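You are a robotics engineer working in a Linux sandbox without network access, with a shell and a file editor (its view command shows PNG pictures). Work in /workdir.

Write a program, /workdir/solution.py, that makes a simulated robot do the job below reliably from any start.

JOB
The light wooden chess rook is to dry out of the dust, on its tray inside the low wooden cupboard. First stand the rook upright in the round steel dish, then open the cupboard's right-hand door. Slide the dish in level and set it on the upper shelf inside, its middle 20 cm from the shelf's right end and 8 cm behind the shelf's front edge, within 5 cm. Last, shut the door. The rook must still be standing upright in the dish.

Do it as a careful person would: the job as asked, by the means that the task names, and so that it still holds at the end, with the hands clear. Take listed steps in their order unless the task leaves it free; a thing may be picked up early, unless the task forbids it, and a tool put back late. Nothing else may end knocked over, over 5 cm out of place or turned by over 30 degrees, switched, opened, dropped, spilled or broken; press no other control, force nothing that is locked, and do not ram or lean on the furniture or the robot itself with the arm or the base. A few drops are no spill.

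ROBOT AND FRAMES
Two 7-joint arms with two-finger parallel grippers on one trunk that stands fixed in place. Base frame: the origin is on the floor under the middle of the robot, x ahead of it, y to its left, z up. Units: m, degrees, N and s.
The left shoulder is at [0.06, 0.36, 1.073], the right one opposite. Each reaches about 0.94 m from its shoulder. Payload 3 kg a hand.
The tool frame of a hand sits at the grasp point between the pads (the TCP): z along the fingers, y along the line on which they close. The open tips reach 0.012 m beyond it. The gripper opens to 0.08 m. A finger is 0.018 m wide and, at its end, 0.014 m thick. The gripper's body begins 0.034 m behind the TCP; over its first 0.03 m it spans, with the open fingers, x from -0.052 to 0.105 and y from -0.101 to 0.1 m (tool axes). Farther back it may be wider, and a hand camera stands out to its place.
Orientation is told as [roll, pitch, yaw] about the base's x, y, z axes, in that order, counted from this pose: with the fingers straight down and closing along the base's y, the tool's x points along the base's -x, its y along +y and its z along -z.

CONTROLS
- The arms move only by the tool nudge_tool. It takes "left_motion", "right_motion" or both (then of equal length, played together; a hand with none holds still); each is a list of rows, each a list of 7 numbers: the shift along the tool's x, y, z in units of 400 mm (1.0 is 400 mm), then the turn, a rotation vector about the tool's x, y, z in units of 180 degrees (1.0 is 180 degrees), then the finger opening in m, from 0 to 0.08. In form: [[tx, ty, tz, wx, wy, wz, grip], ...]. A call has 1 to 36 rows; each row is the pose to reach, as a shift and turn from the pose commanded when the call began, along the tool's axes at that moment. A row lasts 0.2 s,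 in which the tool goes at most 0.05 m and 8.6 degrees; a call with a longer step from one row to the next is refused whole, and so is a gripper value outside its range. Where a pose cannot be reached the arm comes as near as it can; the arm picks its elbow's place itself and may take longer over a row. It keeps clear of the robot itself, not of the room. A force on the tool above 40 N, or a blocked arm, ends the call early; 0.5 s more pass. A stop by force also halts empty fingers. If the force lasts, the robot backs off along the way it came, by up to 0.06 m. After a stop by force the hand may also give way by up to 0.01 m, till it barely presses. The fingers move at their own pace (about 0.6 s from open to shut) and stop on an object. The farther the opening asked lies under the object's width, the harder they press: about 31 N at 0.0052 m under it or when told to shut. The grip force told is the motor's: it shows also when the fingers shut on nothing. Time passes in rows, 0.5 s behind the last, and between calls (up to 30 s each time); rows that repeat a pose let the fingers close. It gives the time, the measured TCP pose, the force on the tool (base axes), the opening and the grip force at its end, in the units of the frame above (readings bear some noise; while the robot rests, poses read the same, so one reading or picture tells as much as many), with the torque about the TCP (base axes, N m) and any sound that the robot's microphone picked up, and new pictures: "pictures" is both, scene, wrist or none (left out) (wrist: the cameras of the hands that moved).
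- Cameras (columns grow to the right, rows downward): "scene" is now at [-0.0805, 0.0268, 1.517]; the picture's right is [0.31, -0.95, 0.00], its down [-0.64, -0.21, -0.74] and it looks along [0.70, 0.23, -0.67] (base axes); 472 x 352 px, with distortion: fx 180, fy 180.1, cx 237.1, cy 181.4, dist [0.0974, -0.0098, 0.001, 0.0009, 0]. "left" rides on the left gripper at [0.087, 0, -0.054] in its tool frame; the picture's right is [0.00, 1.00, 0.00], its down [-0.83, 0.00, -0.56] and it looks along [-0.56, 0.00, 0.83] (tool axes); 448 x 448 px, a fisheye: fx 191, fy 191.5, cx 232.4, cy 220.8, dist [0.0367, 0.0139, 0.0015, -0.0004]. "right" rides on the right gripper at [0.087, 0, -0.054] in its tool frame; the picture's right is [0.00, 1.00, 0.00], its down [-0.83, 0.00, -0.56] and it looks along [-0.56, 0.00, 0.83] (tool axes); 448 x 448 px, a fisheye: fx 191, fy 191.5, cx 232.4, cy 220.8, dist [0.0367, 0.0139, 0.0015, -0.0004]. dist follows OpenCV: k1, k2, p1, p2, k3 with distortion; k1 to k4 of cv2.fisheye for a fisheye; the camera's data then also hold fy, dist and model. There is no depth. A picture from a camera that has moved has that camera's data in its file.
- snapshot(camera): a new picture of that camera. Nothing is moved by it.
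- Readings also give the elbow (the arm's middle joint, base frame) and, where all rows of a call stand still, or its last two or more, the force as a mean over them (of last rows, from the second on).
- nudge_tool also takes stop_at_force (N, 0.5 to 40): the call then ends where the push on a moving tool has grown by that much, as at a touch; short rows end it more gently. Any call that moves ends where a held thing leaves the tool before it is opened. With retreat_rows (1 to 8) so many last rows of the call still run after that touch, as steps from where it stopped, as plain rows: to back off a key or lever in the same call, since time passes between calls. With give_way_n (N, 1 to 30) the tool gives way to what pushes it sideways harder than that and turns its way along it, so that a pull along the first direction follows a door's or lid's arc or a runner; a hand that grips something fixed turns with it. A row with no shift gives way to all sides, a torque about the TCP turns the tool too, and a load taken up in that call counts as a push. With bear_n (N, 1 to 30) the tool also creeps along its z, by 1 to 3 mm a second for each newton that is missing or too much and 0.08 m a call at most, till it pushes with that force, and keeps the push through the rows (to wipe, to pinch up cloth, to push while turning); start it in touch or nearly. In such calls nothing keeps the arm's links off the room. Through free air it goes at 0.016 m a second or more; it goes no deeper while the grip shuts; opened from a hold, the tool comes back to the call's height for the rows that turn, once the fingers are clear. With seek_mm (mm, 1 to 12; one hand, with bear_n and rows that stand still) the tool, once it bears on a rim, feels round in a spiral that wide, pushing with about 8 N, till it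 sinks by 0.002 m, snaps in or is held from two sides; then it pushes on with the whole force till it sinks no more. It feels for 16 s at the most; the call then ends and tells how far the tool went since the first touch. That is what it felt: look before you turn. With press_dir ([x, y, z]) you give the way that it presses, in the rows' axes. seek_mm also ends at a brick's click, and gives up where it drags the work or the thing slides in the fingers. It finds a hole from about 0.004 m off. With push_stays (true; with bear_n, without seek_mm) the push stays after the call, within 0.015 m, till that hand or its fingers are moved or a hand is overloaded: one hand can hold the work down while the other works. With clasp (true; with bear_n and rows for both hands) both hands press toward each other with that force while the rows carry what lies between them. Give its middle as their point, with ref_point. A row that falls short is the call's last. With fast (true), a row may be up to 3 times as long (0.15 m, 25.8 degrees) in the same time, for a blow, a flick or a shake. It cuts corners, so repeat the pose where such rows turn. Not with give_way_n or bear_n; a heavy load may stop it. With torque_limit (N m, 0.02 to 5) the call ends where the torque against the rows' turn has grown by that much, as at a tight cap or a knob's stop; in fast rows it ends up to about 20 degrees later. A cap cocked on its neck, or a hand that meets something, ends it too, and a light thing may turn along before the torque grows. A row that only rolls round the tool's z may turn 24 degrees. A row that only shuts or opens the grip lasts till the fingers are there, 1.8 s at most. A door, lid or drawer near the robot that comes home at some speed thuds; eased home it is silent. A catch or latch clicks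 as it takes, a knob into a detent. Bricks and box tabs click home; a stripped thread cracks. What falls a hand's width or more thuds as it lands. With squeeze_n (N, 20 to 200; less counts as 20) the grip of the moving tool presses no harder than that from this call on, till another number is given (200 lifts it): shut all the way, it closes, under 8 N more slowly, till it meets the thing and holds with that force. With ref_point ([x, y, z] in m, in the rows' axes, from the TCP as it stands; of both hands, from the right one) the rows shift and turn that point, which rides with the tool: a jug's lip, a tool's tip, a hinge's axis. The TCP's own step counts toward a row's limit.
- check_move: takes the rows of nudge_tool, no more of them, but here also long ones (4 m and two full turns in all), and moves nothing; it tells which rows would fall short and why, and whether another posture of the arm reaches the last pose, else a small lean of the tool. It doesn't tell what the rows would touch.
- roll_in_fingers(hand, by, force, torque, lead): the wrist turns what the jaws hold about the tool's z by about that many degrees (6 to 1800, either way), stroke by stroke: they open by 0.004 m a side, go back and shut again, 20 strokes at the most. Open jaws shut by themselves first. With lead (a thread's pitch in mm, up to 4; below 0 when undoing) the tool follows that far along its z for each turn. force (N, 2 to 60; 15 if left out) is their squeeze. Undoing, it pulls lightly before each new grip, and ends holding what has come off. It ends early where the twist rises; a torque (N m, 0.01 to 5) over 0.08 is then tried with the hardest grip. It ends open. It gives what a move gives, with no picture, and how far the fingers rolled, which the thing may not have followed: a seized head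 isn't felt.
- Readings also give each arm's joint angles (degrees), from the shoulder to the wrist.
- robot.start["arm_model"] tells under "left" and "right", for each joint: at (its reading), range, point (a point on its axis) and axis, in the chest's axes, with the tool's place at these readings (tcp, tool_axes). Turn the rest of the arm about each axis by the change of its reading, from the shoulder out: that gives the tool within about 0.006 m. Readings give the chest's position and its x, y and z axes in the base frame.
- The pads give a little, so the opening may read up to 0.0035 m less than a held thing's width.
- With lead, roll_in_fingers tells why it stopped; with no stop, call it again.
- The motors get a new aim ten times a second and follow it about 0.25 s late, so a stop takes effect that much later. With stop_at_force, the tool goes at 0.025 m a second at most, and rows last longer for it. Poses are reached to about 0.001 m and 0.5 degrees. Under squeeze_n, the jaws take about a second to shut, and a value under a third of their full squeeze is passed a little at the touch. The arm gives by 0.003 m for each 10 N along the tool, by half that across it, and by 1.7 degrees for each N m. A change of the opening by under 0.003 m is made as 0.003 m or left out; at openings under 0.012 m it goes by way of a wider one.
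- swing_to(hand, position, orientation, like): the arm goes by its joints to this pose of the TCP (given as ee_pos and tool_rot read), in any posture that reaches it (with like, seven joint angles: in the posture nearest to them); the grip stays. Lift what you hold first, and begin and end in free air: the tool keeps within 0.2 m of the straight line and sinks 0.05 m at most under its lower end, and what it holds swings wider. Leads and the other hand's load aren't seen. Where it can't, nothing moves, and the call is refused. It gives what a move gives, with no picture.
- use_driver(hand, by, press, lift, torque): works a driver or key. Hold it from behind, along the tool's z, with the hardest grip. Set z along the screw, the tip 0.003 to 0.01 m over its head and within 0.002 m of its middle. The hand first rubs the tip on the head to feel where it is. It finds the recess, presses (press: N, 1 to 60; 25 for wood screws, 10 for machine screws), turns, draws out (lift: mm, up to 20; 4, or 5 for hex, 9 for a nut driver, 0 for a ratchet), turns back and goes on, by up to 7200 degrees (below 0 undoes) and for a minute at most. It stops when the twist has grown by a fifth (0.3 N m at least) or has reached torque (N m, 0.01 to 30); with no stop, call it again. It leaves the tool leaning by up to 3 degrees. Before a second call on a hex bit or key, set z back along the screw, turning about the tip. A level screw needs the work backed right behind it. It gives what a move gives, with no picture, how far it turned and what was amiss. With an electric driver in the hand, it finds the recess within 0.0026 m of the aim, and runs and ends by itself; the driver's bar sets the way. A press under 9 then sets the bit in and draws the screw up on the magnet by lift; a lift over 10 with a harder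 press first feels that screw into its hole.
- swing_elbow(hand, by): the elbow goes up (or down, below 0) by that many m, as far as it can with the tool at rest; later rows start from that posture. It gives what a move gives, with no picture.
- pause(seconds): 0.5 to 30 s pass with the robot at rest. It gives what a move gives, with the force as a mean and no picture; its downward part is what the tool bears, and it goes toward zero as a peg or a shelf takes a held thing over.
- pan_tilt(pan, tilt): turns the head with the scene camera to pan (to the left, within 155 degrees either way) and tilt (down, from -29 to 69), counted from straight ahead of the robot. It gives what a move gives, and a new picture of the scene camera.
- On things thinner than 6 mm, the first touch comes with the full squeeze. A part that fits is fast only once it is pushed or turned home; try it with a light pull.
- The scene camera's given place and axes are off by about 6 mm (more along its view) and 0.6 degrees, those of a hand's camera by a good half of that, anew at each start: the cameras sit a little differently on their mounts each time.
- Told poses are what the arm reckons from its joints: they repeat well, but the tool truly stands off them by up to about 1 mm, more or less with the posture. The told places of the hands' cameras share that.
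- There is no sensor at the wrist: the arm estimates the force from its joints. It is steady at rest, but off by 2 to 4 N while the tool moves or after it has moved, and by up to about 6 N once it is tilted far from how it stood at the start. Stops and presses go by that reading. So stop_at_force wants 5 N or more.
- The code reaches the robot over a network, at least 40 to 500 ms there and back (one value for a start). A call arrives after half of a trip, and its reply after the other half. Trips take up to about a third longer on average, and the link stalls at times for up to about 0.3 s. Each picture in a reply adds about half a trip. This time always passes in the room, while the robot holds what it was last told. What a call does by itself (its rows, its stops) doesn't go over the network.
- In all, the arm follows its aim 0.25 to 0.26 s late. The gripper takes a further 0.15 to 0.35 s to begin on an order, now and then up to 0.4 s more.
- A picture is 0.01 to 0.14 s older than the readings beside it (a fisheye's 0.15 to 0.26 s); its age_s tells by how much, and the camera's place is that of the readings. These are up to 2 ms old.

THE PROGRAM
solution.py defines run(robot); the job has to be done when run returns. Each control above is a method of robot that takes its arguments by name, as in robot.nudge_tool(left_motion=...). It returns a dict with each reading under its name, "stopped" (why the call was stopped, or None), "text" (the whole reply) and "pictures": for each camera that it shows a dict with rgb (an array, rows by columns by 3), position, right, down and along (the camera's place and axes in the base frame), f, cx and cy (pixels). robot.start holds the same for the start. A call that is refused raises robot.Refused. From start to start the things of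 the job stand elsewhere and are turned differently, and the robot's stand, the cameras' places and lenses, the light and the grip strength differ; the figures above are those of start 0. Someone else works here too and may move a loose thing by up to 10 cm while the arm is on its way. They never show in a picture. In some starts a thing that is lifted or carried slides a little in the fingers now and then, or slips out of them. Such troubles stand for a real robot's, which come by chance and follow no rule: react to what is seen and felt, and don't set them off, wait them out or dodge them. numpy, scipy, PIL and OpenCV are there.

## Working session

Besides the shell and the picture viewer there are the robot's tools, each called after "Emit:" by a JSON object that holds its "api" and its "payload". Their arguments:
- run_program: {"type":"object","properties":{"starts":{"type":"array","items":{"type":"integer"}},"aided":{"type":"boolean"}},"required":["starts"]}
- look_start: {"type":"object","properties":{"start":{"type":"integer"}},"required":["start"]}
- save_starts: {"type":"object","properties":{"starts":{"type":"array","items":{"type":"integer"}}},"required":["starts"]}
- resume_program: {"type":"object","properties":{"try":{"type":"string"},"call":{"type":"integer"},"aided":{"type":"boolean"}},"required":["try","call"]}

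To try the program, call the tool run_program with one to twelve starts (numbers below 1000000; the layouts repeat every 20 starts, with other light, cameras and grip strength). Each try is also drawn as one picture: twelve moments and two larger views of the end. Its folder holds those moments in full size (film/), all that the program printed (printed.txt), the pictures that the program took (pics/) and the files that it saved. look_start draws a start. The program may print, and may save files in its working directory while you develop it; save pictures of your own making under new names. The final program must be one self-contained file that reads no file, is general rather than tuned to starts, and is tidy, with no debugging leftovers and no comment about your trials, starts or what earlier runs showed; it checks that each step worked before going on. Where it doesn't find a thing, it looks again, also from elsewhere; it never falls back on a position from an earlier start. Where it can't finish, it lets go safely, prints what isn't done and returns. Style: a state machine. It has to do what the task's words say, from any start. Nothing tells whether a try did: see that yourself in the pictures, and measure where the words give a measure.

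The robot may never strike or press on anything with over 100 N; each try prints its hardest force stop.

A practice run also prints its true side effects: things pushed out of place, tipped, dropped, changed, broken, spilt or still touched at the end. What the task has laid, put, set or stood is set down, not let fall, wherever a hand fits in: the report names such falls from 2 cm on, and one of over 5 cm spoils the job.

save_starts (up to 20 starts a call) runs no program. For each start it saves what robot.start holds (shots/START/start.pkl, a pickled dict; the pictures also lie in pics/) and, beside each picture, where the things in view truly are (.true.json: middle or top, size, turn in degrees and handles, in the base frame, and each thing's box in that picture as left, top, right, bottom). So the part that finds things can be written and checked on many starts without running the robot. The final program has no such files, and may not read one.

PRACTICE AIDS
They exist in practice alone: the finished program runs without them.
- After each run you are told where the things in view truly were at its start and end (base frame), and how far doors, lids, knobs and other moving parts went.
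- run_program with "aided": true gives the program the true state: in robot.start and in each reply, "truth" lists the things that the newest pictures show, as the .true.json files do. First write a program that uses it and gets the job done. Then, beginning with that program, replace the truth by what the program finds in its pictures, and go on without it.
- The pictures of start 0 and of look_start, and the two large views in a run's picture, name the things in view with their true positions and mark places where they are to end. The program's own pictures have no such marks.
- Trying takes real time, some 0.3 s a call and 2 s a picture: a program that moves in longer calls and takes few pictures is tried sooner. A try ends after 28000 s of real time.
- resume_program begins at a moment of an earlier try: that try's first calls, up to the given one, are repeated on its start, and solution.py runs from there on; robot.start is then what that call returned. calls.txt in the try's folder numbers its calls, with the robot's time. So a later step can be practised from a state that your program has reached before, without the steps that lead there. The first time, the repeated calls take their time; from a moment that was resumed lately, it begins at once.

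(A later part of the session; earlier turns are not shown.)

```bash
cd /workdir; mkdir -p dev; cat > dev/tab.py <<'E'
import json,pickle,numpy as np
for s in range(20):
    T={}
    for c in ['scene','left','right']:
        for t in json.load(open(f'shots/{s}/pics/000_{c}.true.json'))['things']: T[t['name']]=t
    st=pickle.load(open(f'shots/{s}/start.pkl','rb'))
    print('=====',s,'L',st['left_ee_pos'],st['left_tool_rot'],'R',st['right_ee_pos'],st['right_tool_rot'],st['head pan, tilt'],st['chest position'])
    d=T.get('right paint cupboard door')
    if d:
        p=np.array(d['pivot']);c=np.array(d['centre']);h=np.array(d['handles'][0])
        u=(c-p)[:2];w=np.linalg.norm(u);u/=w
        n=np.array([-u[1],u[0]])
        print('door',d['pivot'],d['centre'],d['handles'],d['shut_open'],'halfw %.3f'%w,'n ang %.1f'%np.degrees(np.arctan2(-n[1],-n[0])),'handle u,n',np.round([(h-p)[:2]@u,(h-p)[:2]@n],3))
    for k,t in T.items():
        if 'door' in k: 
            if k!='right paint cupboard door': print('  ',t)
            continue
        c=np.array(t.get('centre',t.get('top')))
        print('  ',k,c,t.get('size'),t.get('yaw'),t.get('tilt'),t.get('foot_top_z'),'| u,n',np.round([(c-p)[:2]@u,(c-p)[:2]@n],3) if d else '')
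E
python3 dev/tab.py
```

```text
===== 0 L [0.3961, 0.5315, 1.0479] [0.0, -0.1, 0.1] R [0.5829, 0.0273, 1.1083] [0.0, 0.0, 0.1] [17.8, 42.3] [0.0, 0.0001, 1.073]
door [0.726, 0.198, 0.44] [0.591, 0.345, 0.441] [[0.45, 0.42, 0.67]] [0.0, 108.0] halfw 0.200 n ang 42.6 handle u,n [0.35  0.053]
   chess rook [0.564 0.606 0.828] [0.031, 0.031, 0.056] 65.0 0 [0.8, 0.856] | u,n [ 0.41  -0.157]
   parts dish [0.629 0.496 0.814] [0.075, 0.075] -12.0 None None | u,n [ 0.285 -0.13 ]
   steel parts dish [0.629 0.496 0.817] [0.12, 0.117, 0.034] -12.0 0 [0.8, 0.834] | u,n [ 0.285 -0.13 ]
   duster [0.444 0.779 0.803] None None None None | u,n [ 0.619 -0.185]
   spray bottle trigger [0.776 0.615 1.025] None None None None | u,n [ 0.273 -0.319]
   sanding block [0.707 0.679 0.815] [0.11, 0.062, 0.03] 35.0 0 [0.8, 0.83] | u,n [ 0.367 -0.311]
   motor lead [ 0.853 -0.106  0.811] None None None None | u,n [-0.31   0.112]
   motor lead plug [0.931 0.049 0.852] [0.036, 0.054, 0.043] -45.0 0 [0.83, 0.873] | u,n [-0.248 -0.05 ]
   lid [0.75  0.354 0.863] [0.066, 0.066, 0.012] -30.0 0 [0.857, 0.869] | u,n [ 0.099 -0.123]
   spray bottle [0.806 0.594 0.935] [0.111, 0.058, 0.27] -35.0 0 [0.8, 1.07] | u,n [ 0.238 -0.327]
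===== 1 L [0.4157, 0.4337, 1.0885] [0.0, 0.0, -0.1] R [0.5433, 0.0088, 1.1136] [0.0, 0.0, 0.1] [25.0, 52.8] [-0.0002, -0.0, 1.0731]
door [0.761, 0.162, 0.44] [0.627, 0.309, 0.441] [[0.485, 0.384, 0.67]] [0.0, 108.0] halfw 0.199 n ang 42.4 handle u,n [0.35  0.054]
   chess rook [0.586 0.568 0.828] [0.031, 0.031, 0.056] -100.0 0 [0.8, 0.856] | u,n [ 0.418 -0.144]
   parts dish [0.692 0.465 0.814] [0.075, 0.075] 37.0 None None | u,n [ 0.27  -0.153]
   steel parts dish [0.692 0.465 0.817] [0.12, 0.117, 0.034] 37.0 0 [0.8, 0.834] | u,n [ 0.27  -0.153]
   duster [0.479 0.744 0.803] None None None None | u,n [ 0.62  -0.184]
   spray bottle trigger [0.811 0.58  1.025] None None None None | u,n [ 0.275 -0.319]
   lid [0.785 0.318 0.863] [0.066, 0.066, 0.012] -30.0 0 [0.857, 0.869] | u,n [ 0.099 -0.123]
===== 2 L [0.472, 0.4376, 1.0519] [0.0, 0.0, 0.1] R [0.5388, -0.0319, 1.0806] [0.0, 0.0, 0.0] [27.9, 46.9] [-0.0001, 0.0002, 1.0729]
door [0.726, 0.056, 0.44] [0.591, 0.203, 0.441] [[0.45, 0.278, 0.67]] [0.0, 108.0] halfw 0.200 n ang 42.6 handle u,n [0.35  0.053]
   chess rook [0.528 0.433 0.828] [0.031, 0.031, 0.056] -157.0 0 [0.8, 0.856] | u,n [ 0.412 -0.109]
   parts dish [0.594 0.344 0.814] [0.075, 0.075] 134.0 None None | u,n [ 0.301 -0.098]
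   steel parts dish [0.594 0.344 0.817] [0.12, 0.117, 0.034] 134.0 0 [0.8, 0.834] | u,n [ 0.301 -0.098]
   spray bottle trigger [0.776 0.474 1.025] None None None None | u,n [ 0.274 -0.32 ]
   duster [0.444 0.637 0.803] None None None None | u,n [ 0.619 -0.185]
   sanding block [0.707 0.537 0.815] [0.11, 0.062, 0.03] 35.0 0 [0.8, 0.83] | u,n [ 0.367 -0.311]
   spray bottle [0.806 0.453 0.935] [0.111, 0.058, 0.27] -35.0 0 [0.8, 1.07] | u,n [ 0.238 -0.327]
   lid [0.898 0.346 1.01 ] [0.032, 0.032, 0.013] -45.0 0 [1.003, 1.016] | u,n [ 0.097 -0.323]
   white paint pot [0.75  0.212 0.833] [0.068, 0.068, 0.066] -30.0 0 [0.8, 0.866] | u,n [ 0.099 -0.123]
===== 3 L [0.4834, 0.4298, 1.0926] [0.0, 0.0, 0.1] R [0.5589, -0.031, 1.0517] [0.0, 0.0, 0.1] [11.3, 49.2] [-0.0, -0.0001, 1.073]
door [0.655, 0.056, 0.44] [0.52, 0.204, 0.441] [[0.379, 0.278, 0.67]] [0.0, 108.0] halfw 0.200 n ang 42.4 handle u,n [0.35  0.054]
   chess rook [0.469 0.429 0.828] [0.031, 0.031, 0.056] -52.0 0 [0.8, 0.856] | u,n [ 0.401 -0.114]
   parts dish [0.546 0.356 0.814] [0.075, 0.075] -36.0 None None | u,n [ 0.295 -0.122]
   steel parts dish [0.546 0.356 0.817] [0.12, 0.117, 0.034] -36.0 0 [0.8, 0.834] | u,n [ 0.295 -0.122]
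   spray bottle trigger [0.705 0.474 1.025] None None None None | u,n [ 0.275 -0.319]
   spray bottle [0.735 0.453 0.935] [0.111, 0.058, 0.27] -35.0 0 [0.8, 1.07] | u,n [ 0.239 -0.327]
   lid [0.827 0.347 1.01 ] [0.032, 0.032, 0.013] -45.0 0 [1.003, 1.016] | u,n [ 0.099 -0.323]
   sanding block [0.636 0.538 0.815] [0.11, 0.062, 0.03] 35.0 0 [0.8, 0.83] | u,n [ 0.369 -0.311]
   white paint pot [0.679 0.212 0.833] [0.068, 0.068, 0.066] -30.0 0 [0.8, 0.866] | u,n [ 0.099 -0.123]
   motor lead plug [ 0.861 -0.092  0.852] [0.036, 0.054, 0.043] -45.0 0 [0.83, 0.873] | u,n [-0.248 -0.052]
   duster [0.373 0.638 0.803] None None None None | u,n [ 0.62  -0.184]
   motor lead [ 0.782 -0.247  0.811] None None None None | u,n [-0.309  0.11 ]
   water bottle [0.827 0.347 0.906] [0.064, 0.064, 0.213] -45.0 0 [0.8, 1.013] | u,n [ 0.099 -0.323]
   left outlet switch [ 0.916 -0.139  0.844] None None None None | u,n [-0.32  -0.061]
===== 4 L [0.3873, 0.5341, 1.0533] [0.0, 0.0, 0.1] R [0.6323, 0.0382, 1.0385] [0.0, 0.0, 0.0] [18.8, 54.9] [-0.0001, 0.0001, 1.0733]
door [0.726, 0.127, 0.44] [0.591, 0.274, 0.441] [[0.45, 0.349, 0.67]] [0.0, 108.0] halfw 0.200 n ang 42.6 handle u,n [0.35  0.053]
   chess rook [0.576 0.56  0.828] [0.031, 0.031, 0.056] -138.0 0 [0.8, 0.856] | u,n [ 0.42  -0.182]
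   parts dish [0.613 0.415 0.814] [0.075, 0.075] -164.0 None None | u,n [ 0.289 -0.112]
   steel parts dish [0.613 0.415 0.817] [0.12, 0.117, 0.034] -164.0 0 [0.8, 0.834] | u,n [ 0.289 -0.112]
   duster [0.444 0.708 0.803] None None None None | u,n [ 0.619 -0.185]
   lid [0.75  0.283 0.863] [0.066, 0.066, 0.012] -30.0 0 [0.857, 0.869] | u,n [ 0.099 -0.123]
   white paint pot [0.75  0.283 0.833] [0.068, 0.068, 0.066] -30.0 0 [0.8, 0.866] | u,n [ 0.099 -0.123]
   motor lead plug [ 0.931 -0.022  0.852] [0.036, 0.054, 0.043] -45.0 0 [0.83, 0.873] | u,n [-0.248 -0.05 ]
   motor lead [ 0.853 -0.177  0.811] None None None None | u,n [-0.31   0.112]
   spray bottle trigger [0.776 0.544 1.025] None None None None | u,n [ 0.273 -0.319]
   sanding block [0.707 0.608 0.815] [0.11, 0.062, 0.03] 35.0 0 [0.8, 0.83] | u,n [ 0.367 -0.311]
   left outlet switch [ 0.987 -0.068  0.844] None None None None | u,n [-0.32 -0.06]
   spray bottle [0.806 0.523 0.935] [0.111, 0.058, 0.27] -35.0 0 [0.8, 1.07] | u,n [ 0.238 -0.327]
===== 5 L [0.4158, 0.4772, 1.108] [0.0, 0.0, -0.1] R [0.4825, 0.0495, 1.0415] [0.0, -0.2, 0.0] [22.7, 40.2] [-0.0001, 0.0, 1.0731]
door [0.726, 0.127, 0.44] [0.591, 0.274, 0.441] [[0.45, 0.349, 0.67]] [0.0, 108.0] halfw 0.200 n ang 42.6 handle u,n [0.35  0.053]
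   chess rook [0.535 0.494 0.828] [0.031, 0.031, 0.056] -158.0 0 [0.8, 0.856] | u,n [ 0.399 -0.108]
   parts dish [0.612 0.425 0.814] [0.075, 0.075] -135.0 None None | u,n [ 0.297 -0.118]
   steel parts dish [0.612 0.425 0.817] [0.12, 0.117, 0.034] -135.0 0 [0.8, 0.834] | u,n [ 0.297 -0.118]
   spray bottle trigger [0.776 0.544 1.025] None None None None | u,n [ 0.273 -0.319]
   duster [0.444 0.708 0.803] None None None None | u,n [ 0.619 -0.185]
   lid [0.75  0.283 0.863] [0.066, 0.066, 0.012] -30.0 0 [0.857, 0.869] | u,n [ 0.099 -0.123]
   white paint pot [0.75  0.283 0.833] [0.068, 0.068, 0.066] -30.0 0 [0.8, 0.866] | u,n [ 0.099 -0.123]
   sanding block [0.707 0.608 0.815] [0.11, 0.062, 0.03] 35.0 0 [0.8, 0.83] | u,n [ 0.367 -0.311]
   spray bottle [0.806 0.523 0.935] [0.111, 0.058, 0.27] -35.0 0 [0.8, 1.07] | u,n [ 0.238 -0.327]
===== 6 L [0.3766, 0.5213, 1.1273] [-0.1, 0.0, 0.1] R [0.5824, 0.014, 1.1353] [0.0, 0.0, 0.1] [27.2, 47.8] [0.0001, 0.0002, 1.073]
door [0.761, 0.163, 0.44] [0.626, 0.31, 0.441] [[0.485, 0.385, 0.67]] [0.0, 108.0] halfw 0.200 n ang 42.6 handle u,n [0.35  0.053]
   chess rook [0.58  0.535 0.828] [0.031, 0.031, 0.056] 57.0 0 [0.8, 0.856] | u,n [ 0.396 -0.118]
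   parts dish [0.642 0.437 0.814] [0.075, 0.075] -45.0 None None | u,n [ 0.282 -0.098]
   steel parts dish [0.642 0.437 0.817] [0.12, 0.117, 0.034] -45.0 0 [0.8, 0.834] | u,n [ 0.282 -0.098]
   duster [0.479 0.744 0.803] None None None None | u,n [ 0.619 -0.185]
===== 7 L [0.4614, 0.4643, 1.1102] [0.0, 0.0, 0.0] R [0.4843, 0.0261, 1.0354] [0.0, 0.0, 0.0] [27.1, 49.3] [-0.0001, -0.0001, 1.0728]
door [0.726, 0.127, 0.44] [0.591, 0.274, 0.441] [[0.45, 0.349, 0.67]] [0.0, 108.0] halfw 0.200 n ang 42.6 handle u,n [0.35  0.053]
   chess rook [0.616 0.564 0.828] [0.031, 0.031, 0.056] -151.0 0 [0.8, 0.856] | u,n [ 0.396 -0.215]
   parts dish [0.607 0.402 0.814] [0.075, 0.075] -45.0 None None | u,n [ 0.283 -0.098]
   steel parts dish [0.607 0.402 0.817] [0.12, 0.117, 0.034] -45.0 0 [0.8, 0.834] | u,n [ 0.283 -0.098]
   spray bottle trigger [0.776 0.544 1.025] None None None None | u,n [ 0.273 -0.319]
   duster [0.444 0.708 0.803] None None None None | u,n [ 0.619 -0.185]
   lid [0.75  0.283 0.863] [0.066, 0.066, 0.012] -30.0 0 [0.857, 0.869] | u,n [ 0.099 -0.123]
   sanding block [0.707 0.608 0.815] [0.11, 0.062, 0.03] 35.0 0 [0.8, 0.83] | u,n [ 0.367 -0.311]
   spray bottle [0.806 0.523 0.935] [0.111, 0.058, 0.27] -35.0 0 [0.8, 1.07] | u,n [ 0.238 -0.327]
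   white paint pot [0.75  0.283 0.833] [0.068, 0.068, 0.066] -30.0 0 [0.8, 0.866] | u,n [ 0.099 -0.123]
===== 8 L [0.4093, 0.5013, 1.1152] [-0.1, 0.0, 0.1] R [0.4061, 0.0597, 1.0984] [0.0, 0.0, 0.0] [26.3, 40.7] [0.0, 0.0, 1.0733]
door [0.796, 0.339, 0.44] [0.662, 0.486, 0.441] [[0.521, 0.561, 0.67]] [0.0, 108.0] halfw 0.199 n ang 42.4 handle u,n [0.349 0.054]
   chess rook [0.605 0.737 0.828] [0.031, 0.031, 0.056] -106.0 0 [0.8, 0.856] | u,n [ 0.423 -0.127]
   parts dish [0.732 0.632 0.814] [0.075, 0.075] 64.0 None None | u,n [ 0.26 -0.15]
   steel parts dish [0.732 0.632 0.817] [0.12, 0.117, 0.034] 64.0 0 [0.8, 0.834] | u,n [ 0.26 -0.15]
===== 9 L [0.3832, 0.3945, 1.0358] [0.0, 0.0, 0.0] R [0.4832, 0.0456, 1.0381] [0.0, 0.0, 0.0] [23.6, 58.7] [0.0, -0.0001, 1.073]
door [0.761, 0.092, 0.44] [0.627, 0.239, 0.441] [[0.485, 0.314, 0.67]] [0.0, 108.0] halfw 0.199 n ang 42.4 handle u,n [0.35  0.054]
   chess rook [0.542 0.459 0.828] [0.031, 0.031, 0.056] -95.0 0 [0.8, 0.856] | u,n [ 0.419 -0.085]
   parts dish [0.639 0.385 0.814] [0.075, 0.075] 72.0 None None | u,n [ 0.299 -0.107]
   steel parts dish [0.639 0.385 0.817] [0.12, 0.117, 0.034] 72.0 0 [0.8, 0.834] | u,n [ 0.299 -0.107]
   duster [0.479 0.673 0.803] None None None None | u,n [ 0.619 -0.183]
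   lid [0.785 0.247 0.863] [0.066, 0.066, 0.012] -30.0 0 [0.857, 0.869] | u,n [ 0.098 -0.122]
   white paint pot [0.785 0.247 0.833] [0.068, 0.068, 0.066] -30.0 0 [0.8, 0.866] | u,n [ 0.098 -0.122]
   spray bottle trigger [0.811 0.509 1.025] None None None None | u,n [ 0.274 -0.318]
===== 10 L [0.3967, 0.3282, 1.0342] [0.0, 0.0, 0.0] R [0.408, -0.0454, 1.0869] [0.0, 0.0, 0.0] [13.2, 43.6] [0.0002, 0.0, 1.0729]
door [0.761, 0.092, 0.44] [0.627, 0.239, 0.441] [[0.485, 0.314, 0.67]] [0.0, 108.0] halfw 0.199 n ang 42.4 handle u,n [0.35  0.054]
   chess rook [0.561 0.429 0.828] [0.031, 0.031, 0.056] 154.0 0 [0.8, 0.856] | u,n [ 0.384 -0.079]
   parts dish [0.658 0.38  0.814] [0.075, 0.075] 135.0 None None | u,n [ 0.282 -0.118]
   steel parts dish [0.658 0.38  0.817] [0.12, 0.117, 0.034] 135.0 0 [0.8, 0.834] | u,n [ 0.282 -0.118]
   duster [0.479 0.673 0.803] None None None None | u,n [ 0.619 -0.183]
   lid [0.785 0.247 0.863] [0.066, 0.066, 0.012] -30.0 0 [0.857, 0.869] | u,n [ 0.098 -0.122]
   white paint pot [0.785 0.247 0.833] [0.068, 0.068, 0.066] -30.0 0 [0.8, 0.866] | u,n [ 0.098 -0.122]
===== 11 L [0.3893, 0.4122, 1.1016] [0.0, 0.0, 0.0] R [0.6391, 0.0104, 1.0497] [0.0, 0.0, 0.0] [14.2, 56.9] [0.0, 0.0, 1.073]
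door [0.655, 0.127, 0.44] [0.52, 0.274, 0.441] [[0.379, 0.349, 0.67]] [0.0, 108.0] halfw 0.200 n ang 42.6 handle u,n [0.35  0.053]
   chess rook [0.472 0.491 0.828] [0.031, 0.031, 0.056] 25.0 0 [0.8, 0.856] | u,n [ 0.392 -0.111]
   parts dish [0.574 0.434 0.814] [0.075, 0.075] -37.0 None None | u,n [ 0.281 -0.148]
   steel parts dish [0.574 0.434 0.817] [0.12, 0.117, 0.034] -37.0 0 [0.8, 0.834] | u,n [ 0.281 -0.148]
   motor lead plug [ 0.861 -0.022  0.852] [0.036, 0.054, 0.043] -45.0 0 [0.83, 0.873] | u,n [-0.249 -0.051]
   lid [0.827 0.417 1.01 ] [0.032, 0.032, 0.013] -45.0 0 [1.003, 1.016] | u,n [ 0.097 -0.323]
   motor lead [ 0.782 -0.177  0.811] None None None None | u,n [-0.31   0.112]
   spray bottle trigger [0.705 0.544 1.025] None None None None | u,n [ 0.273 -0.319]
   left outlet switch [ 0.916 -0.068  0.844] None None None None | u,n [-0.32 -0.06]
   white paint pot [0.679 0.283 0.833] [0.068, 0.068, 0.066] -30.0 0 [0.8, 0.866] | u,n [ 0.099 -0.123]
   spray bottle [0.735 0.523 0.935] [0.111, 0.058, 0.27] -35.0 0 [0.8, 1.07] | u,n [ 0.238 -0.327]
   duster [0.373 0.708 0.803] None None None None | u,n [ 0.619 -0.185]
   sanding block [0.636 0.608 0.815] [0.11, 0.062, 0.03] 35.0 0 [0.8, 0.83] | u,n [ 0.367 -0.311]
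===== 12 L [0.4628, 0.4917, 1.0566] [0.0, 0.0, 0.0] R [0.542, -0.0454, 1.1121] [0.0, 0.0, 0.0] [10.2, 54.3] [0.0, -0.0, 1.0732]
door [0.726, 0.056, 0.44] [0.591, 0.203, 0.441] [[0.45, 0.278, 0.67]] [0.0, 108.0] halfw 0.200 n ang 42.6 handle u,n [0.35  0.053]
   chess rook [0.598 0.486 0.828] [0.031, 0.031, 0.056] -105.0 0 [0.8, 0.856] | u,n [ 0.403 -0.197]
   parts dish [0.624 0.348 0.814] [0.075, 0.075] 63.0 None None | u,n [ 0.284 -0.122]
   steel parts dish [0.624 0.348 0.817] [0.12, 0.117, 0.034] 63.0 0 [0.8, 0.834] | u,n [ 0.284 -0.122]
   duster [0.444 0.637 0.803] None None None None | u,n [ 0.619 -0.185]
   spray bottle trigger [0.776 0.474 1.025] None None None None | u,n [ 0.274 -0.32 ]
   sanding block [0.707 0.537 0.815] [0.11, 0.062, 0.03] 35.0 0 [0.8, 0.83] | u,n [ 0.367 -0.311]
   spray bottle [0.806 0.453 0.935] [0.111, 0.058, 0.27] -35.0 0 [0.8, 1.07] | u,n [ 0.238 -0.327]
   lid [0.75  0.212 0.863] [0.066, 0.066, 0.012] -30.0 0 [0.857, 0.869] | u,n [ 0.099 -0.123]
   white paint pot [0.75  0.212 0.833] [0.068, 0.068, 0.066] -30.0 0 [0.8, 0.866] | u,n [ 0.099 -0.123]
===== 13 L [0.4397, 0.482, 1.0323] [0.0, 0.0, -0.1] R [0.6103, -0.0026, 1.0676] [0.0, 0.0, 0.0] [19.3, 58.4] [-0.0, 0.0, 1.0729]
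door [0.726, 0.056, 0.44] [0.591, 0.203, 0.441] [[0.45, 0.278, 0.67]] [0.0, 108.0] halfw 0.200 n ang 42.6 handle u,n [0.35  0.053]
   chess rook [0.506 0.333 0.828] [0.031, 0.031, 0.056] -87.0 0 [0.8, 0.856] | u,n [ 0.353 -0.025]
   parts dish [0.633 0.371 0.814] [0.075, 0.075] -29.0 None None | u,n [ 0.295 -0.145]
   steel parts dish [0.633 0.371 0.817] [0.12, 0.117, 0.034] -29.0 0 [0.8, 0.834] | u,n [ 0.295 -0.145]
   duster [0.444 0.637 0.803] None None None None | u,n [ 0.619 -0.185]
   lid [0.75  0.212 0.863] [0.066, 0.066, 0.012] -30.0 0 [0.857, 0.869] | u,n [ 0.099 -0.123]
   spray bottle trigger [0.776 0.474 1.025] None None None None | u,n [ 0.274 -0.32 ]
   sanding block [0.707 0.537 0.815] [0.11, 0.062, 0.03] 35.0 0 [0.8, 0.83] | u,n [ 0.367 -0.311]
   white paint pot [0.75  0.212 0.833] [0.068, 0.068, 0.066] -30.0 0 [0.8, 0.866] | u,n [ 0.099 -0.123]
   motor lead plug [ 0.931 -0.093  0.852] [0.036, 0.054, 0.043] -45.0 0 [0.83, 0.873] | u,n [-0.248 -0.05 ]
   spray bottle [0.806 0.453 0.935] [0.111, 0.058, 0.27] -35.0 0 [0.8, 1.07] | u,n [ 0.238 -0.327]
   motor lead [ 0.853 -0.247  0.811] None None None None | u,n [-0.309  0.111]
===== 14 L [0.1923, 0.758, 1.0408] [-0.1, 0.0, 0.0] R [0.5638, 0.0501, 1.129] [0.0, 0.1, 0.1] [33.9, 41.1] [-0.0, 0.0, 1.0728]
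door [0.797, 0.339, 0.44] [0.662, 0.486, 0.441] [[0.521, 0.561, 0.67]] [0.0, 108.0] halfw 0.200 n ang 42.6 handle u,n [0.35  0.053]
   chess rook [0.65  0.739 0.828] [0.031, 0.031, 0.056] -41.0 0 [0.8, 0.856] | u,n [ 0.394 -0.162]
   parts dish [0.706 0.636 0.814] [0.075, 0.075] 130.0 None None | u,n [ 0.28  -0.134]
   steel parts dish [0.706 0.636 0.817] [0.12, 0.117, 0.034] 130.0 0 [0.8, 0.834] | u,n [ 0.28  -0.134]
   duster [0.515 0.92  0.803] None None None None | u,n [ 0.619 -0.185]
===== 15 L [0.3986, 0.4209, 1.1117] [0.0, -0.1, 0.1] R [0.6002, -0.03, 1.0853] [0.0, 0.0, 0.0] [15.7, 55.7] [0.0001, -0.0001, 1.0731]
door [0.726, 0.056, 0.44] [0.591, 0.203, 0.441] [[0.45, 0.278, 0.67]] [0.0, 108.0] halfw 0.200 n ang 42.6 handle u,n [0.35  0.053]
   chess rook [0.499 0.377 0.828] [0.031, 0.031, 0.056] 172.0 0 [0.8, 0.856] | u,n [ 0.39 -0.05]
   parts dish [0.6   0.311 0.814] [0.075, 0.075] 28.0 None None | u,n [ 0.273 -0.08 ]
   steel parts dish [0.6   0.311 0.817] [0.12, 0.117, 0.034] 28.0 0 [0.8, 0.834] | u,n [ 0.273 -0.08 ]
   lid [0.75  0.212 0.863] [0.066, 0.066, 0.012] -30.0 0 [0.857, 0.869] | u,n [ 0.099 -0.123]
   duster [0.444 0.637 0.803] None None None None | u,n [ 0.619 -0.185]
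   white paint pot [0.75  0.212 0.833] [0.068, 0.068, 0.066] -30.0 0 [0.8, 0.866] | u,n [ 0.099 -0.123]
   spray bottle trigger [0.776 0.474 1.025] None None None None | u,n [ 0.274 -0.32 ]
   motor lead plug [ 0.931 -0.093  0.852] [0.036, 0.054, 0.043] -45.0 0 [0.83, 0.873] | u,n [-0.248 -0.05 ]
   motor lead [ 0.853 -0.247  0.811] None None None None | u,n [-0.309  0.111]
   sanding block [0.707 0.537 0.815] [0.11, 0.062, 0.03] 35.0 0 [0.8, 0.83] | u,n [ 0.367 -0.311]
===== 16 L [0.3711, 0.3646, 1.1375] [-0.1, 0.0, 0.1] R [0.4815, -0.0587, 1.0343] [-0.1, 0.0, 0.0] [11.9, 49.5] [-0.0001, 0.0, 1.0731]
door [0.726, 0.056, 0.44] [0.591, 0.203, 0.441] [[0.45, 0.278, 0.67]] [0.0, 108.0] halfw 0.200 n ang 42.6 handle u,n [0.35  0.053]
   chess rook [0.537 0.403 0.828] [0.031, 0.031, 0.056] 35.0 0 [0.8, 0.856] | u,n [ 0.383 -0.096]
   parts dish [0.607 0.331 0.814] [0.075, 0.075] -45.0 None None | u,n [ 0.283 -0.098]
   steel parts dish [0.607 0.331 0.817] [0.12, 0.117, 0.034] -45.0 0 [0.8, 0.834] | u,n [ 0.283 -0.098]
   lid [0.75  0.212 0.863] [0.066, 0.066, 0.012] -30.0 0 [0.857, 0.869] | u,n [ 0.099 -0.123]
   white paint pot [0.75  0.212 0.833] [0.068, 0.068, 0.066] -30.0 0 [0.8, 0.866] | u,n [ 0.099 -0.123]
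   spray bottle trigger [0.776 0.474 1.025] None None None None | u,n [ 0.274 -0.32 ]
   duster [0.444 0.637 0.803] None None None None | u,n [ 0.619 -0.185]
===== 17 L [0.3328, 0.4914, 1.0821] [0.0, 0.1, -0.1] R [0.6253, 0.0466, 1.0563] [0.0, 0.0, 0.0] [33.8, 52.2] [0.0001, 0.0, 1.073]
door [0.726, 0.198, 0.44] [0.591, 0.345, 0.441] [[0.45, 0.42, 0.67]] [0.0, 108.0] halfw 0.200 n ang 42.6 handle u,n [0.35  0.053]
   chess rook [0.614 0.622 0.828] [0.031, 0.031, 0.056] 177.0 0 [0.8, 0.856] | u,n [ 0.388 -0.204]
   parts dish [0.607 0.472 0.814] [0.075, 0.075] -45.0 None None | u,n [ 0.282 -0.098]
   steel parts dish [0.607 0.472 0.817] [0.12, 0.117, 0.034] -45.0 0 [0.8, 0.834] | u,n [ 0.282 -0.098]
   motor lead plug [0.931 0.049 0.852] [0.036, 0.054, 0.043] -45.0 0 [0.83, 0.873] | u,n [-0.248 -0.05 ]
   motor lead [ 0.853 -0.106  0.811] None None None None | u,n [-0.31   0.112]
   lid [0.75  0.354 0.863] [0.066, 0.066, 0.012] -30.0 0 [0.857, 0.869] | u,n [ 0.099 -0.123]
   white paint pot [0.75  0.354 0.833] [0.068, 0.068, 0.066] -30.0 0 [0.8, 0.866] | u,n [ 0.099 -0.123]
   duster [0.444 0.779 0.803] None None None None | u,n [ 0.619 -0.185]
   left outlet switch [0.987 0.003 0.844] None None None None | u,n [-0.32 -0.06]
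===== 18 L [0.4127, 0.5301, 1.0346] [0.0, 0.0, 0.1] R [0.6163, -0.0475, 1.1267] [0.0, 0.0, -0.1] [8.7, 47.0] [0.0, 0.0, 1.073]
door [0.655, 0.056, 0.44] [0.52, 0.204, 0.441] [[0.379, 0.278, 0.67]] [0.0, 108.0] halfw 0.200 n ang 42.4 handle u,n [0.35  0.054]
   chess rook [0.492 0.439 0.828] [0.031, 0.031, 0.056] 25.0 0 [0.8, 0.856] | u,n [ 0.393 -0.138]
   parts dish [0.572 0.373 0.814] [0.075, 0.075] -35.0 None None | u,n [ 0.29  -0.152]
   steel parts dish [0.572 0.373 0.817] [0.12, 0.117, 0.034] -35.0 0 [0.8, 0.834] | u,n [ 0.29  -0.152]
   duster [0.373 0.638 0.803] None None None None | u,n [ 0.62  -0.184]
   spray bottle trigger [0.705 0.474 1.025] None None None None | u,n [ 0.275 -0.319]
   sanding block [0.636 0.538 0.815] [0.11, 0.062, 0.03] 35.0 0 [0.8, 0.83] | u,n [ 0.369 -0.311]
   spray bottle [0.735 0.453 0.935] [0.111, 0.058, 0.27] -35.0 0 [0.8, 1.07] | u,n [ 0.239 -0.327]
   motor lead plug [ 0.861 -0.092  0.852] [0.036, 0.054, 0.043] -45.0 0 [0.83, 0.873] | u,n [-0.248 -0.052]
   lid [0.679 0.212 0.863] [0.066, 0.066, 0.012] -30.0 0 [0.857, 0.869] | u,n [ 0.099 -0.123]
   white paint pot [0.679 0.212 0.833] [0.068, 0.068, 0.066] -30.0 0 [0.8, 0.866] | u,n [ 0.099 -0.123]
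   motor lead [ 0.782 -0.247  0.811] None None None None | u,n [-0.309  0.11 ]
   left outlet switch [ 0.916 -0.139  0.844] None None None None | u,n [-0.32  -0.061]
===== 19 L [0.4857, 0.0083, 1.1099] [0.1, 0.0, 0.0] R [0.3952, -0.368, 1.1255] [0.0, 0.1, 0.0] [-15.4, 43.8] [0.0001, 0.0001, 1.0731]
door [0.603, -0.424, 0.44] [0.612, -0.224, 0.441] [[0.565, -0.072, 0.67]] [0.0, 108.0] halfw 0.200 n ang -2.6 handle u,n [0.35  0.054]
   chess rook [ 0.668 -0.022  0.828] [0.031, 0.031, 0.056] -127.0 0 [0.8, 0.856] | u,n [ 0.405 -0.047]
   parts dish [ 0.756 -0.126  0.814] [0.075, 0.075] 5.0 None None | u,n [ 0.305 -0.139]
   steel parts dish [ 0.756 -0.126  0.817] [0.12, 0.117, 0.034] 5.0 0 [0.8, 0.834] | u,n [ 0.305 -0.139]
   lid [ 0.73  -0.33   0.863] [0.066, 0.066, 0.012] -75.0 0 [0.857, 0.869] | u,n [ 0.1   -0.123]
```

```bash
cd /workdir; cat > dev/mont.py <<'E'
import cv2,numpy as np,sys
def mont(ims,cols,scale=1):
    h=max(i.shape[0] for i in ims);w=max(i.shape[1] for i in ims)
    rows=(len(ims)+cols-1)//cols
    M=np.zeros((rows*h,cols*w,3),np.uint8)
    for k,i in enumerate(ims): M[k//cols*h:k//cols*h+i.shape[0],k%cols*w:k%cols*w+i.shape[1]]=i
    if scale!=1: M=cv2.resize(M,None,fx=scale,fy=scale,interpolation=cv2.INTER_CUBIC if scale>1 else cv2.INTER_AREA)
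    return M
if __name__=='__main__':
    out,cols,scale=sys.argv[1],int(sys.argv[2]),float(sys.argv[3])
    ims=[]
    for f in sys.argv[4:]:
        i=cv2.imread(f); cv2.putText(i,'/'.join(x for x in f.split('/')[-3:] if x!='pics')[-34:],(2,12),0,0.42,(0,255,255),1); ims.append(i)
    cv2.imwrite(out,mont(ims,cols,scale))
E
python3 dev/mont.py dev/m1.png 4 1 $(for i in 0 1 2 3 8 11 13 14 15 17 18 19; do echo shots/$i/pics/000_scene.png; done)
python3 dev/mont.py dev/m2.png 4 1 $(for i in 0 1 3 8 13 14 15 19; do echo shots/$i/pics/000_left.png; done)
```

```text
(no output)
```

View /workdir/dev/m1.png

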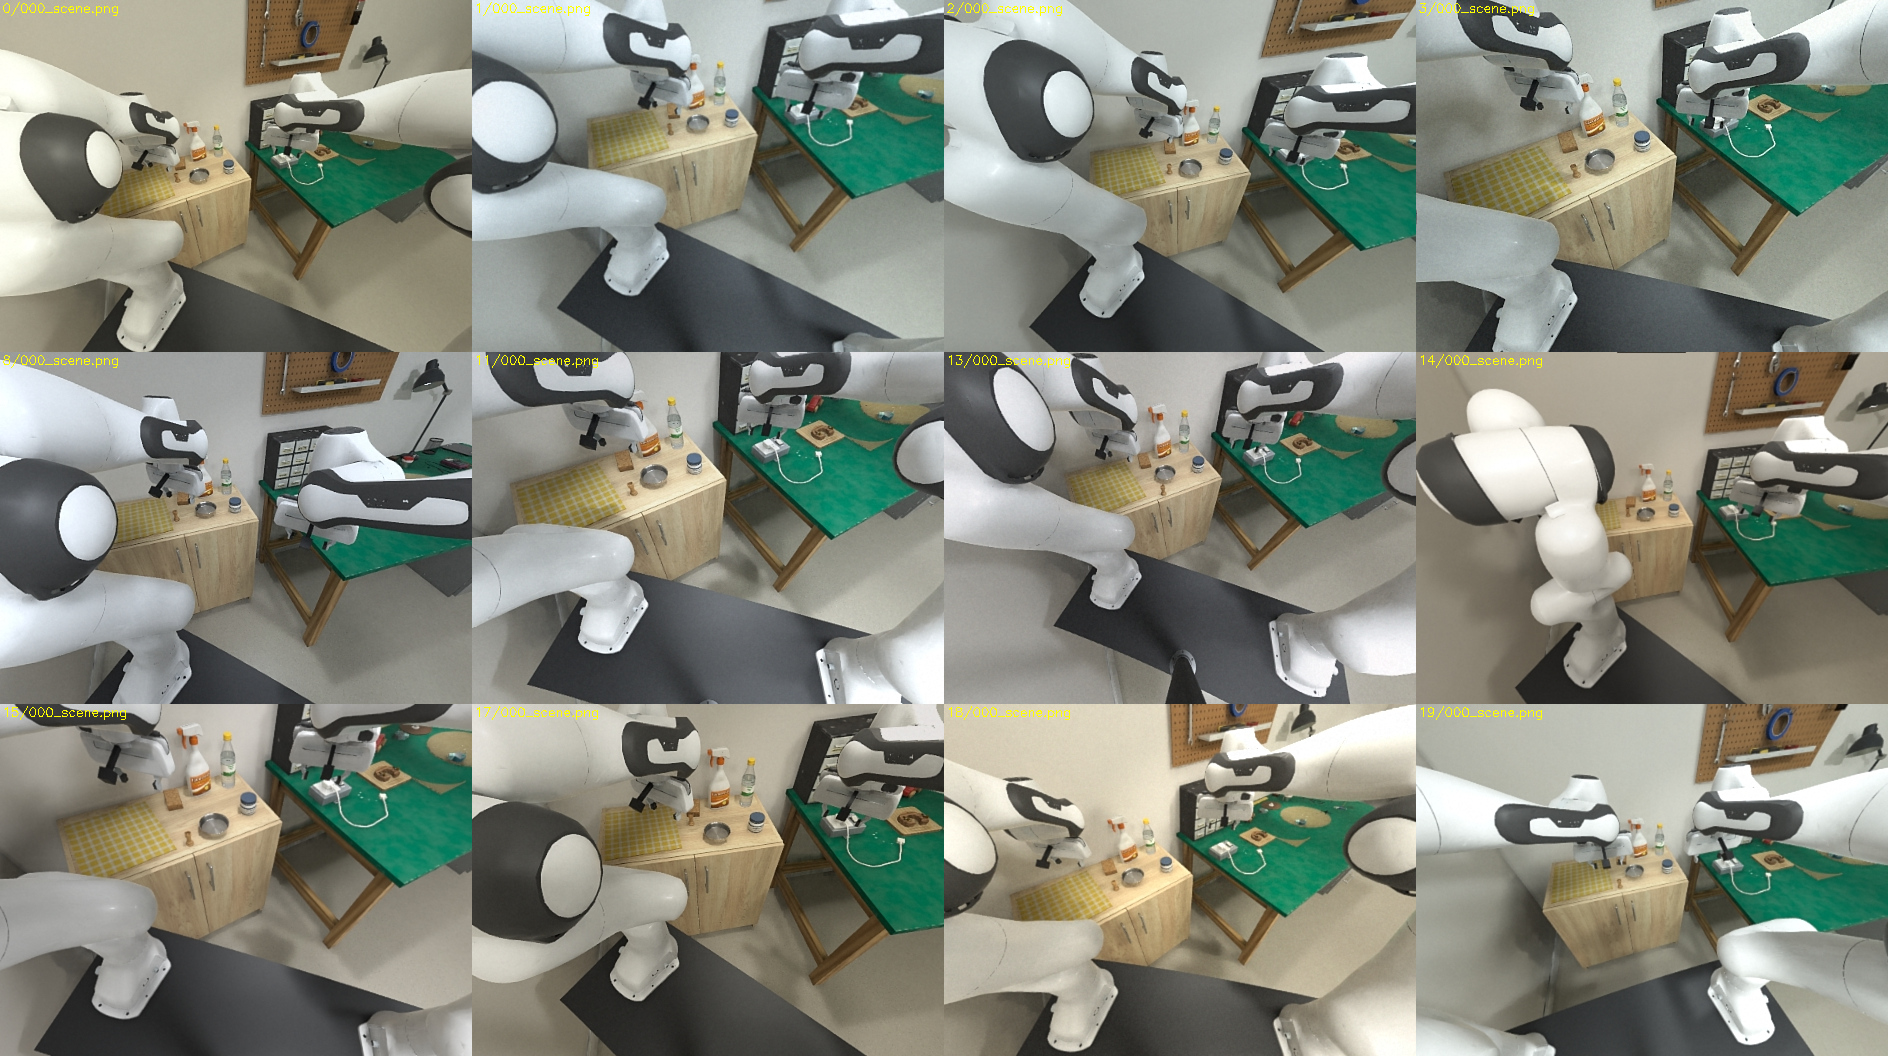

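View /workdir/dev/m2.png

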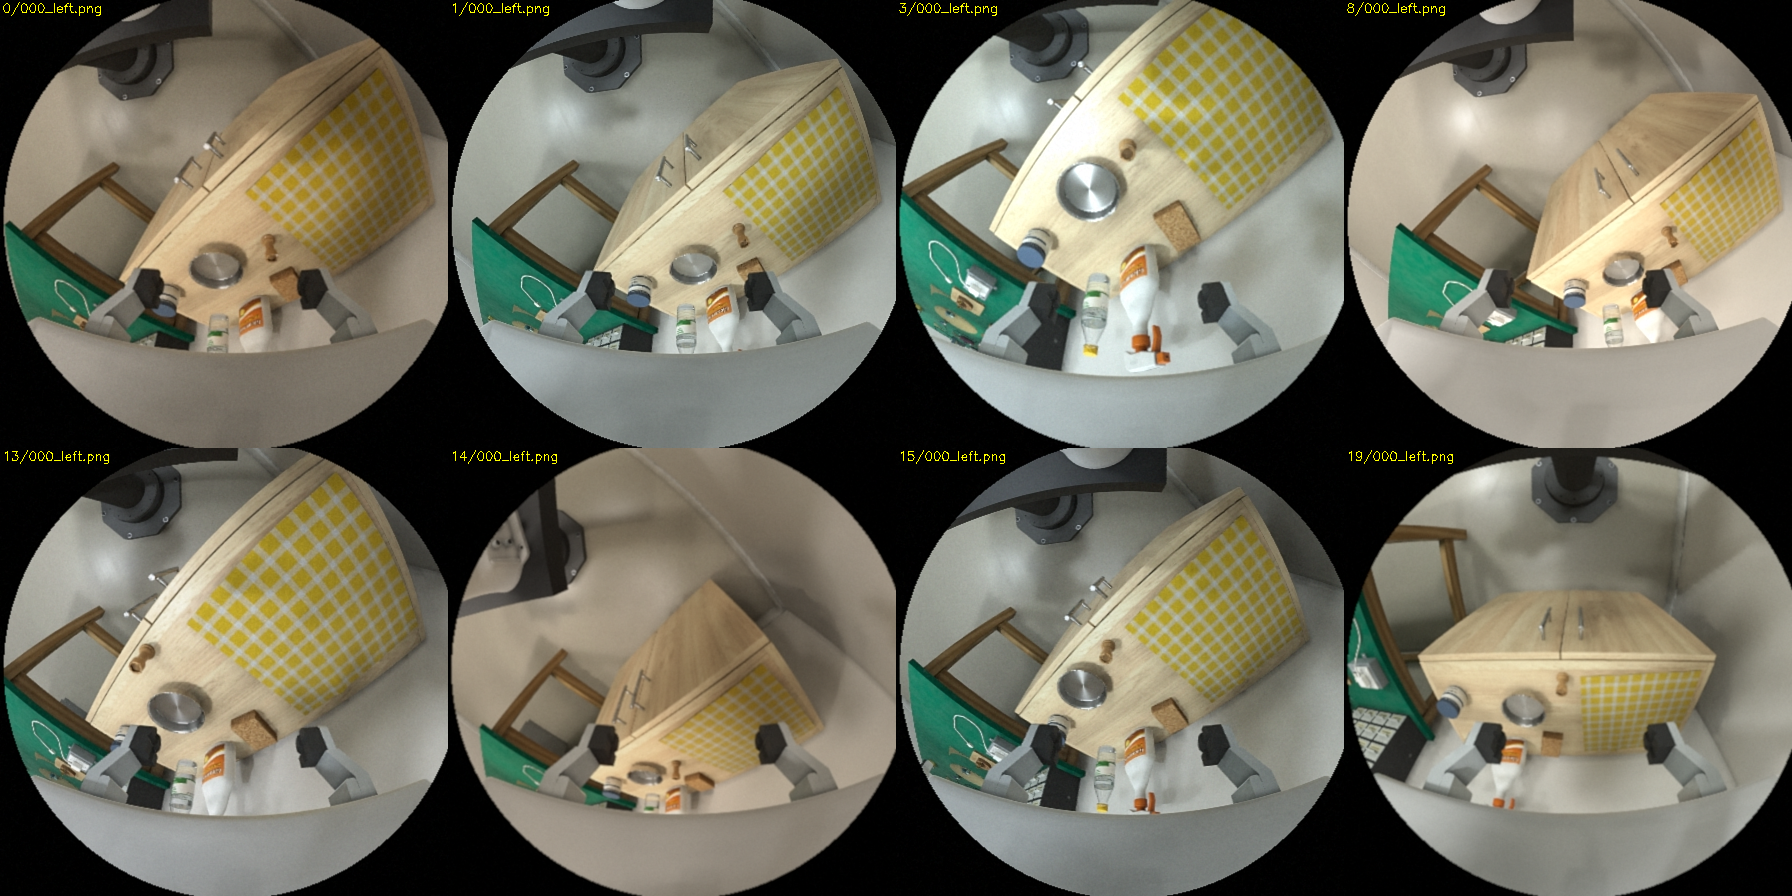

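```bash
cd /workdir; cat > dev/lib0.py <<'E'
import pickle
import numpy as np
import cv2
from scipy.spatial.transform import Rotation as Rot

DOWN = np.diag([-1.0, 1.0, -1.0])
def rz(d): return Rot.from_euler('z', d, degrees=True).as_matrix()
def ry(d): return Rot.from_euler('y', d, degrees=True).as_matrix()
def rx(d): return Rot.from_euler('x', d, degrees=True).as_matrix()
def from_rpy(r): return Rot.from_euler('xyz', r, degrees=True).as_matrix() @ DOWN
def to_rpy(R): return Rot.from_matrix(R @ DOWN).as_euler('xyz', degrees=True)
def tool(heading, lean, flip=False):
    R = rz(heading) @ ry(-lean) @ DOWN
    return R @ rz(180) if flip else R

class Kin:
    def __init__(s, m, chest):
        s.at = np.radians(m['at']); s.lim = np.radians(m['range'])
        s.pt = np.array(m['point']) + chest
        s.ax = np.array(m['axis']); s.ax /= np.linalg.norm(s.ax, axis=1)[:, None]
        s.tcp = np.array(m['tcp']) + chest
        s.R = np.array(m['tool_axes']).T
        s.K = np.array([[[0,-a[2],a[1]],[a[2],0,-a[0]],[-a[1],a[0],0]] for a in s.ax]); s.K2 = s.K @ s.K
    def fk(s, q):
        d = q - s.at
        Rs = np.eye(3) + np.sin(d)[:, None, None] * s.K + (1 - np.cos(d))[:, None, None] * s.K2
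        R = np.eye(3); t = np.zeros(3); P = np.empty((7, 3)); A = np.empty((7, 3))
        for i in range(7):
            P[i] = R @ s.pt[i] + t; A[i] = R @ s.ax[i]
            R = R @ Rs[i]; t = P[i] - R @ s.pt[i]
        return R @ s.tcp + t, R @ s.R, P, A
    def ik(s, p, R, q, n=60):
        q = q.copy()
        for _ in range(n):
            p1, R1, P, A = s.fk(q)
            e = np.r_[p - p1, 0.3 * cv2.Rodrigues(R @ R1.T)[0].ravel()]
            if e @ e < 1e-8: return q, True
            J = np.vstack([np.cross(A, p1 - P).T, 0.3 * A.T])
            dq = J.T @ np.linalg.solve(J @ J.T + 1e-4 * np.eye(6), e)
            dq *= min(1, 0.4 / np.abs(dq).max())
            q = np.clip(q + dq, s.lim[:, 0], s.lim[:, 1])
        return q, False

class Bot:
    def __init__(s, robot):
        s.r = robot; s.last = robot.start; s.grip = {h: robot.start[h + '_width'] for h in ('left', 'right')}; s.n = 0
    def pose(s, h): return np.array(s.last[h + '_ee_pos']), from_rpy(s.last[h + '_tool_rot'])
    def log(s, h, tag):
        l = s.last
        print(tag, 't', l['time_s'], l[h + '_ee_pos'], l[h + '_tool_rot'], 'F', l[h + '_force'], 'T', l[h + '_ft_torque'], 'w', l[h + '_width'], l[h + '_finger_force'], 'q', l[h + '_joint angles'], l['stopped'], [x for x in l['text'].split('\n') if not x.startswith(('left_', 'right_', 'chest', 'head', 'time'))])
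    def path(s, h, poses, grip=None, step=0.04, turn=8.0, hold=0, tag='', **kw):
        if grip is not None: s.grip[h] = grip
        p, R = s.pose(h); way = []
        for p2, R2 in poses:
            w = Rot.from_matrix(R.T @ R2).as_rotvec()
            n = max(1, int(np.ceil(max(np.linalg.norm(p2 - p) / step, np.degrees(np.linalg.norm(w)) / turn))))
            way += [(p + (p2 - p) * k / n, R @ Rot.from_rotvec(w * k / n).as_matrix()) for k in range(1, n + 1)]
            p, R = p2, R2
        way += [way[-1]] * hold
        for i in range(0, len(way), 36):
            p, R = s.pose(h)
            rows = [[*map(float, R.T @ (a - p) / 0.4), *map(float, Rot.from_matrix(R.T @ B).as_rotvec() / np.pi), float(s.grip[h])] for a, B in way[i:i + 36]]
            s.last = s.r.nudge_tool(**{h + '_motion': rows}, **kw)
            s.log(h, tag)
            if s.last['stopped']: break
        return s.last
    def jaws(s, h, w, **kw):
        s.grip[h] = w
        s.last = s.r.nudge_tool(**{h + '_motion': [[0, 0, 0, 0, 0, 0, w]] * 3}, **kw); s.log(h, 'jaws')
    def swing(s, h, p, R, like=None):
        kw = {} if like is None else {'like': [float(x) for x in like]}
        s.last = s.r.swing_to(hand=h, position=[float(x) for x in p], orientation=[float(x) for x in to_rpy(R)], **kw); s.log(h, 'swing')
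    def snap(s, cam, name):
        r = s.r.snapshot(camera=cam)
        pickle.dump({k: v for k, v in r.items()}, open(name + '.pkl', 'wb'))
        return r
E
cat > dev/feas.py <<'E'
import sys; sys.path.insert(0,'dev')
from lib0 import *
np.set_printoptions(precision=3,suppress=True,linewidth=160)
st=pickle.load(open('shots/0/start.pkl','rb'))
K={h:Kin(st['arm_model'][h],np.array(st['chest position'])) for h in ('left','right')}
rng=np.random.default_rng(0)
def sols(h,p,R,n=40):
    out=[]
    for i in range(n):
        q,ok=K[h].ik(p,R,rng.uniform(*K[h].lim.T)*0.8+0.2*K[h].lim.mean(1))
        if ok: out.append((np.degrees(np.minimum(q-K[h].lim[:,0],K[h].lim[:,1]-q).min()),np.degrees(q).round(),K[h].fk(q)[2][3]))
    return sorted(out,key=lambda x:-x[0])
if __name__=='__main__':
  for piv,yaw in [((0.726,0.198),45),((0.655,0.056),45),((0.797,0.339),45),((0.603,-0.424),0)]:
    W=lambda x,y,z: np.array([*piv,0])+rz(yaw)@[x,y,z]
    print('==',piv,yaw)
    for name,p,R in [('handle',W(-.038,.352,.69),tool(yaw,45)),('handleF',W(-.038,.352,.69),tool(yaw,45,1)),('open',W(-.352,-.038,.69),tool(yaw+90,45)),('openF',W(-.352,-.038,.69),tool(yaw+90,45,1)),('dish',W(.13,.22,.825),tool(yaw,50,1)),('shelf',W(.12,.16,.57),tool(yaw,50,1))]:
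        for h in K:
            s=sols(h,p,R,25)
            print(name,h,len(s),*(s[0] if s else ''))
E
python3 dev/feas.py
```

```text
== (0.726, 0.198) 45
handle left 11 27.3518513087715 [  35.   42.  -28.  142. -137.   31. -161.] [0.3  0.24 1.26]
handle right 0
handleF left 12 27.839251915930706 [ -17.   36.   14.  146. -136.   52.   -7.] [0.306 0.415 1.28 ]
handleF right 0
open left 0
open right 19 49.09515201956158 [  13.   50.    9.  109.   44.   53. -151.] [ 0.343 -0.28   1.214]
openF left 0
openF right 17 48.88101278890542 [ 11.  50.  11. 109.  42.  52.  30.] [ 0.346 -0.287  1.213]
dish left 16 49.22318766331781 [ -24.   31.   20.  122. -115.   40.  -40.] [0.281 0.427 1.304]
dish right 0
shelf left 10 27.637842417453136 [   2.   71.   -0.   88. -116.   38.  -24.] [0.386 0.35  1.096]
shelf right 0
== (0.655, 0.056) 45
handle left 15 10.832779449093389 [ 153.  -50. -136.  153. -122.   79. -189.] [0.336 0.436 1.23 ]
handle right 16 19.019109019557742 [-77. -80. 141.  77. 137.   1. -77.] [ 0.037 -0.034  1.065]
handleF left 13 26.736584139246688 [  68.   43.  -33.  147. -105.   24.   14.] [0.199 0.131 1.259]
handleF right 15 34.212645601182324 [  73.   63.  -14.   81. -130.    7.  -26.] [ 0.172 -0.061  1.144]
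open left 0
open right 14 45.25576464407657 [  -1.   41.    9.  128.   39.   48. -164.] [ 0.33  -0.352  1.256]
openF left 0
openF right 10 43.71086429112938 [-24.  46.  28. 130.  18.  41.  31.] [ 0.331 -0.436  1.239]
dish left 18 41.33381950029694 [ 19.  23.  -6. 133. -98.  40. -32.] [0.251 0.302 1.331]
dish right 3 32.05773795828146 [  43.   67.    4.   63.  -78.    2. -105.] [ 0.291 -0.134  1.121]
shelf left 12 31.578547638562405 [  20.   67.   -1.   98. -103.   44.  -18.] [0.365 0.253 1.118]
shelf right 0
== (0.797, 0.339) 45
handle left 14 5.98761479227153 [-118.  -90.  127.  125.  158.   25.  -59.] [0.266 0.111 1.023]
handle right 0
handleF left 10 14.947714001613463 [ -41.   42.   18.  131. -149.   42.  -21.] [0.279 0.52  1.254]
handleF right 0
open left 9 24.12356368219755 [  26.   75.   13.   56.  -20.   96. -184.] [0.346 0.202 1.078]
open right 14 31.43309768910479 [  14.   68.   21.   78.   27.   56. -129.] [ 0.364 -0.252  1.122]
openF left 16 25.08078298527697 [ 32.  74.   1.  56. -10.  94.  -9.] [0.335 0.184 1.081]
openF right 10 33.69994767271928 [30. 65. -0. 76. 49. 64. 42.] [ 0.339 -0.2    1.13 ]
dish left 23 47.32352459619281 [ -33.   43.   16.  102. -117.   29.  -53.] [0.301 0.489 1.252]
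dish right 0
shelf left 12 15.706867818604872 [  -7.   83.   -8.   63. -110.   22.  -37.] [0.379 0.414 1.029]
shelf right 0
== (0.603, -0.424) 0
handle left 16 23.856400804522828 [-91. -75. 133. 108.  -7.  -8.  85.] [0.128 0.042 1.099]
handle right 12 15.076113368143762 [-85. -82. 131. 105. 149.   7. -62.] [ 0.095 -0.035  1.064]
handleF left 19 43.70585416958771 [  33.   55.   11.   99. -111.   36.  -41.] [0.307 0.18  1.186]
handleF right 18 31.630266731229444 [  43.   48.  -11.  113. -132.   25.  -13.] [ 0.281 -0.175  1.226]
open left 0
open right 15 20.6998299502491 [  55.  -63. -138.  153.  -56.   42. -112.] [-0.075 -0.644  1.162]
openF left 0
openF right 15 23.895484768731766 [ 27.  64. -52. 150.  88.  89. -23.] [ 0.362 -0.28   1.167]
dish left 12 24.649340606984655 [ 46.  74.  -8.  47. -54.  34. -94.] [0.293 0.132 1.079]
dish right 16 28.522929963532082 [ -13.   43.   26.  105. -135.   23.  -51.] [ 0.331 -0.384  1.253]
shelf left 0
shelf right 0
```

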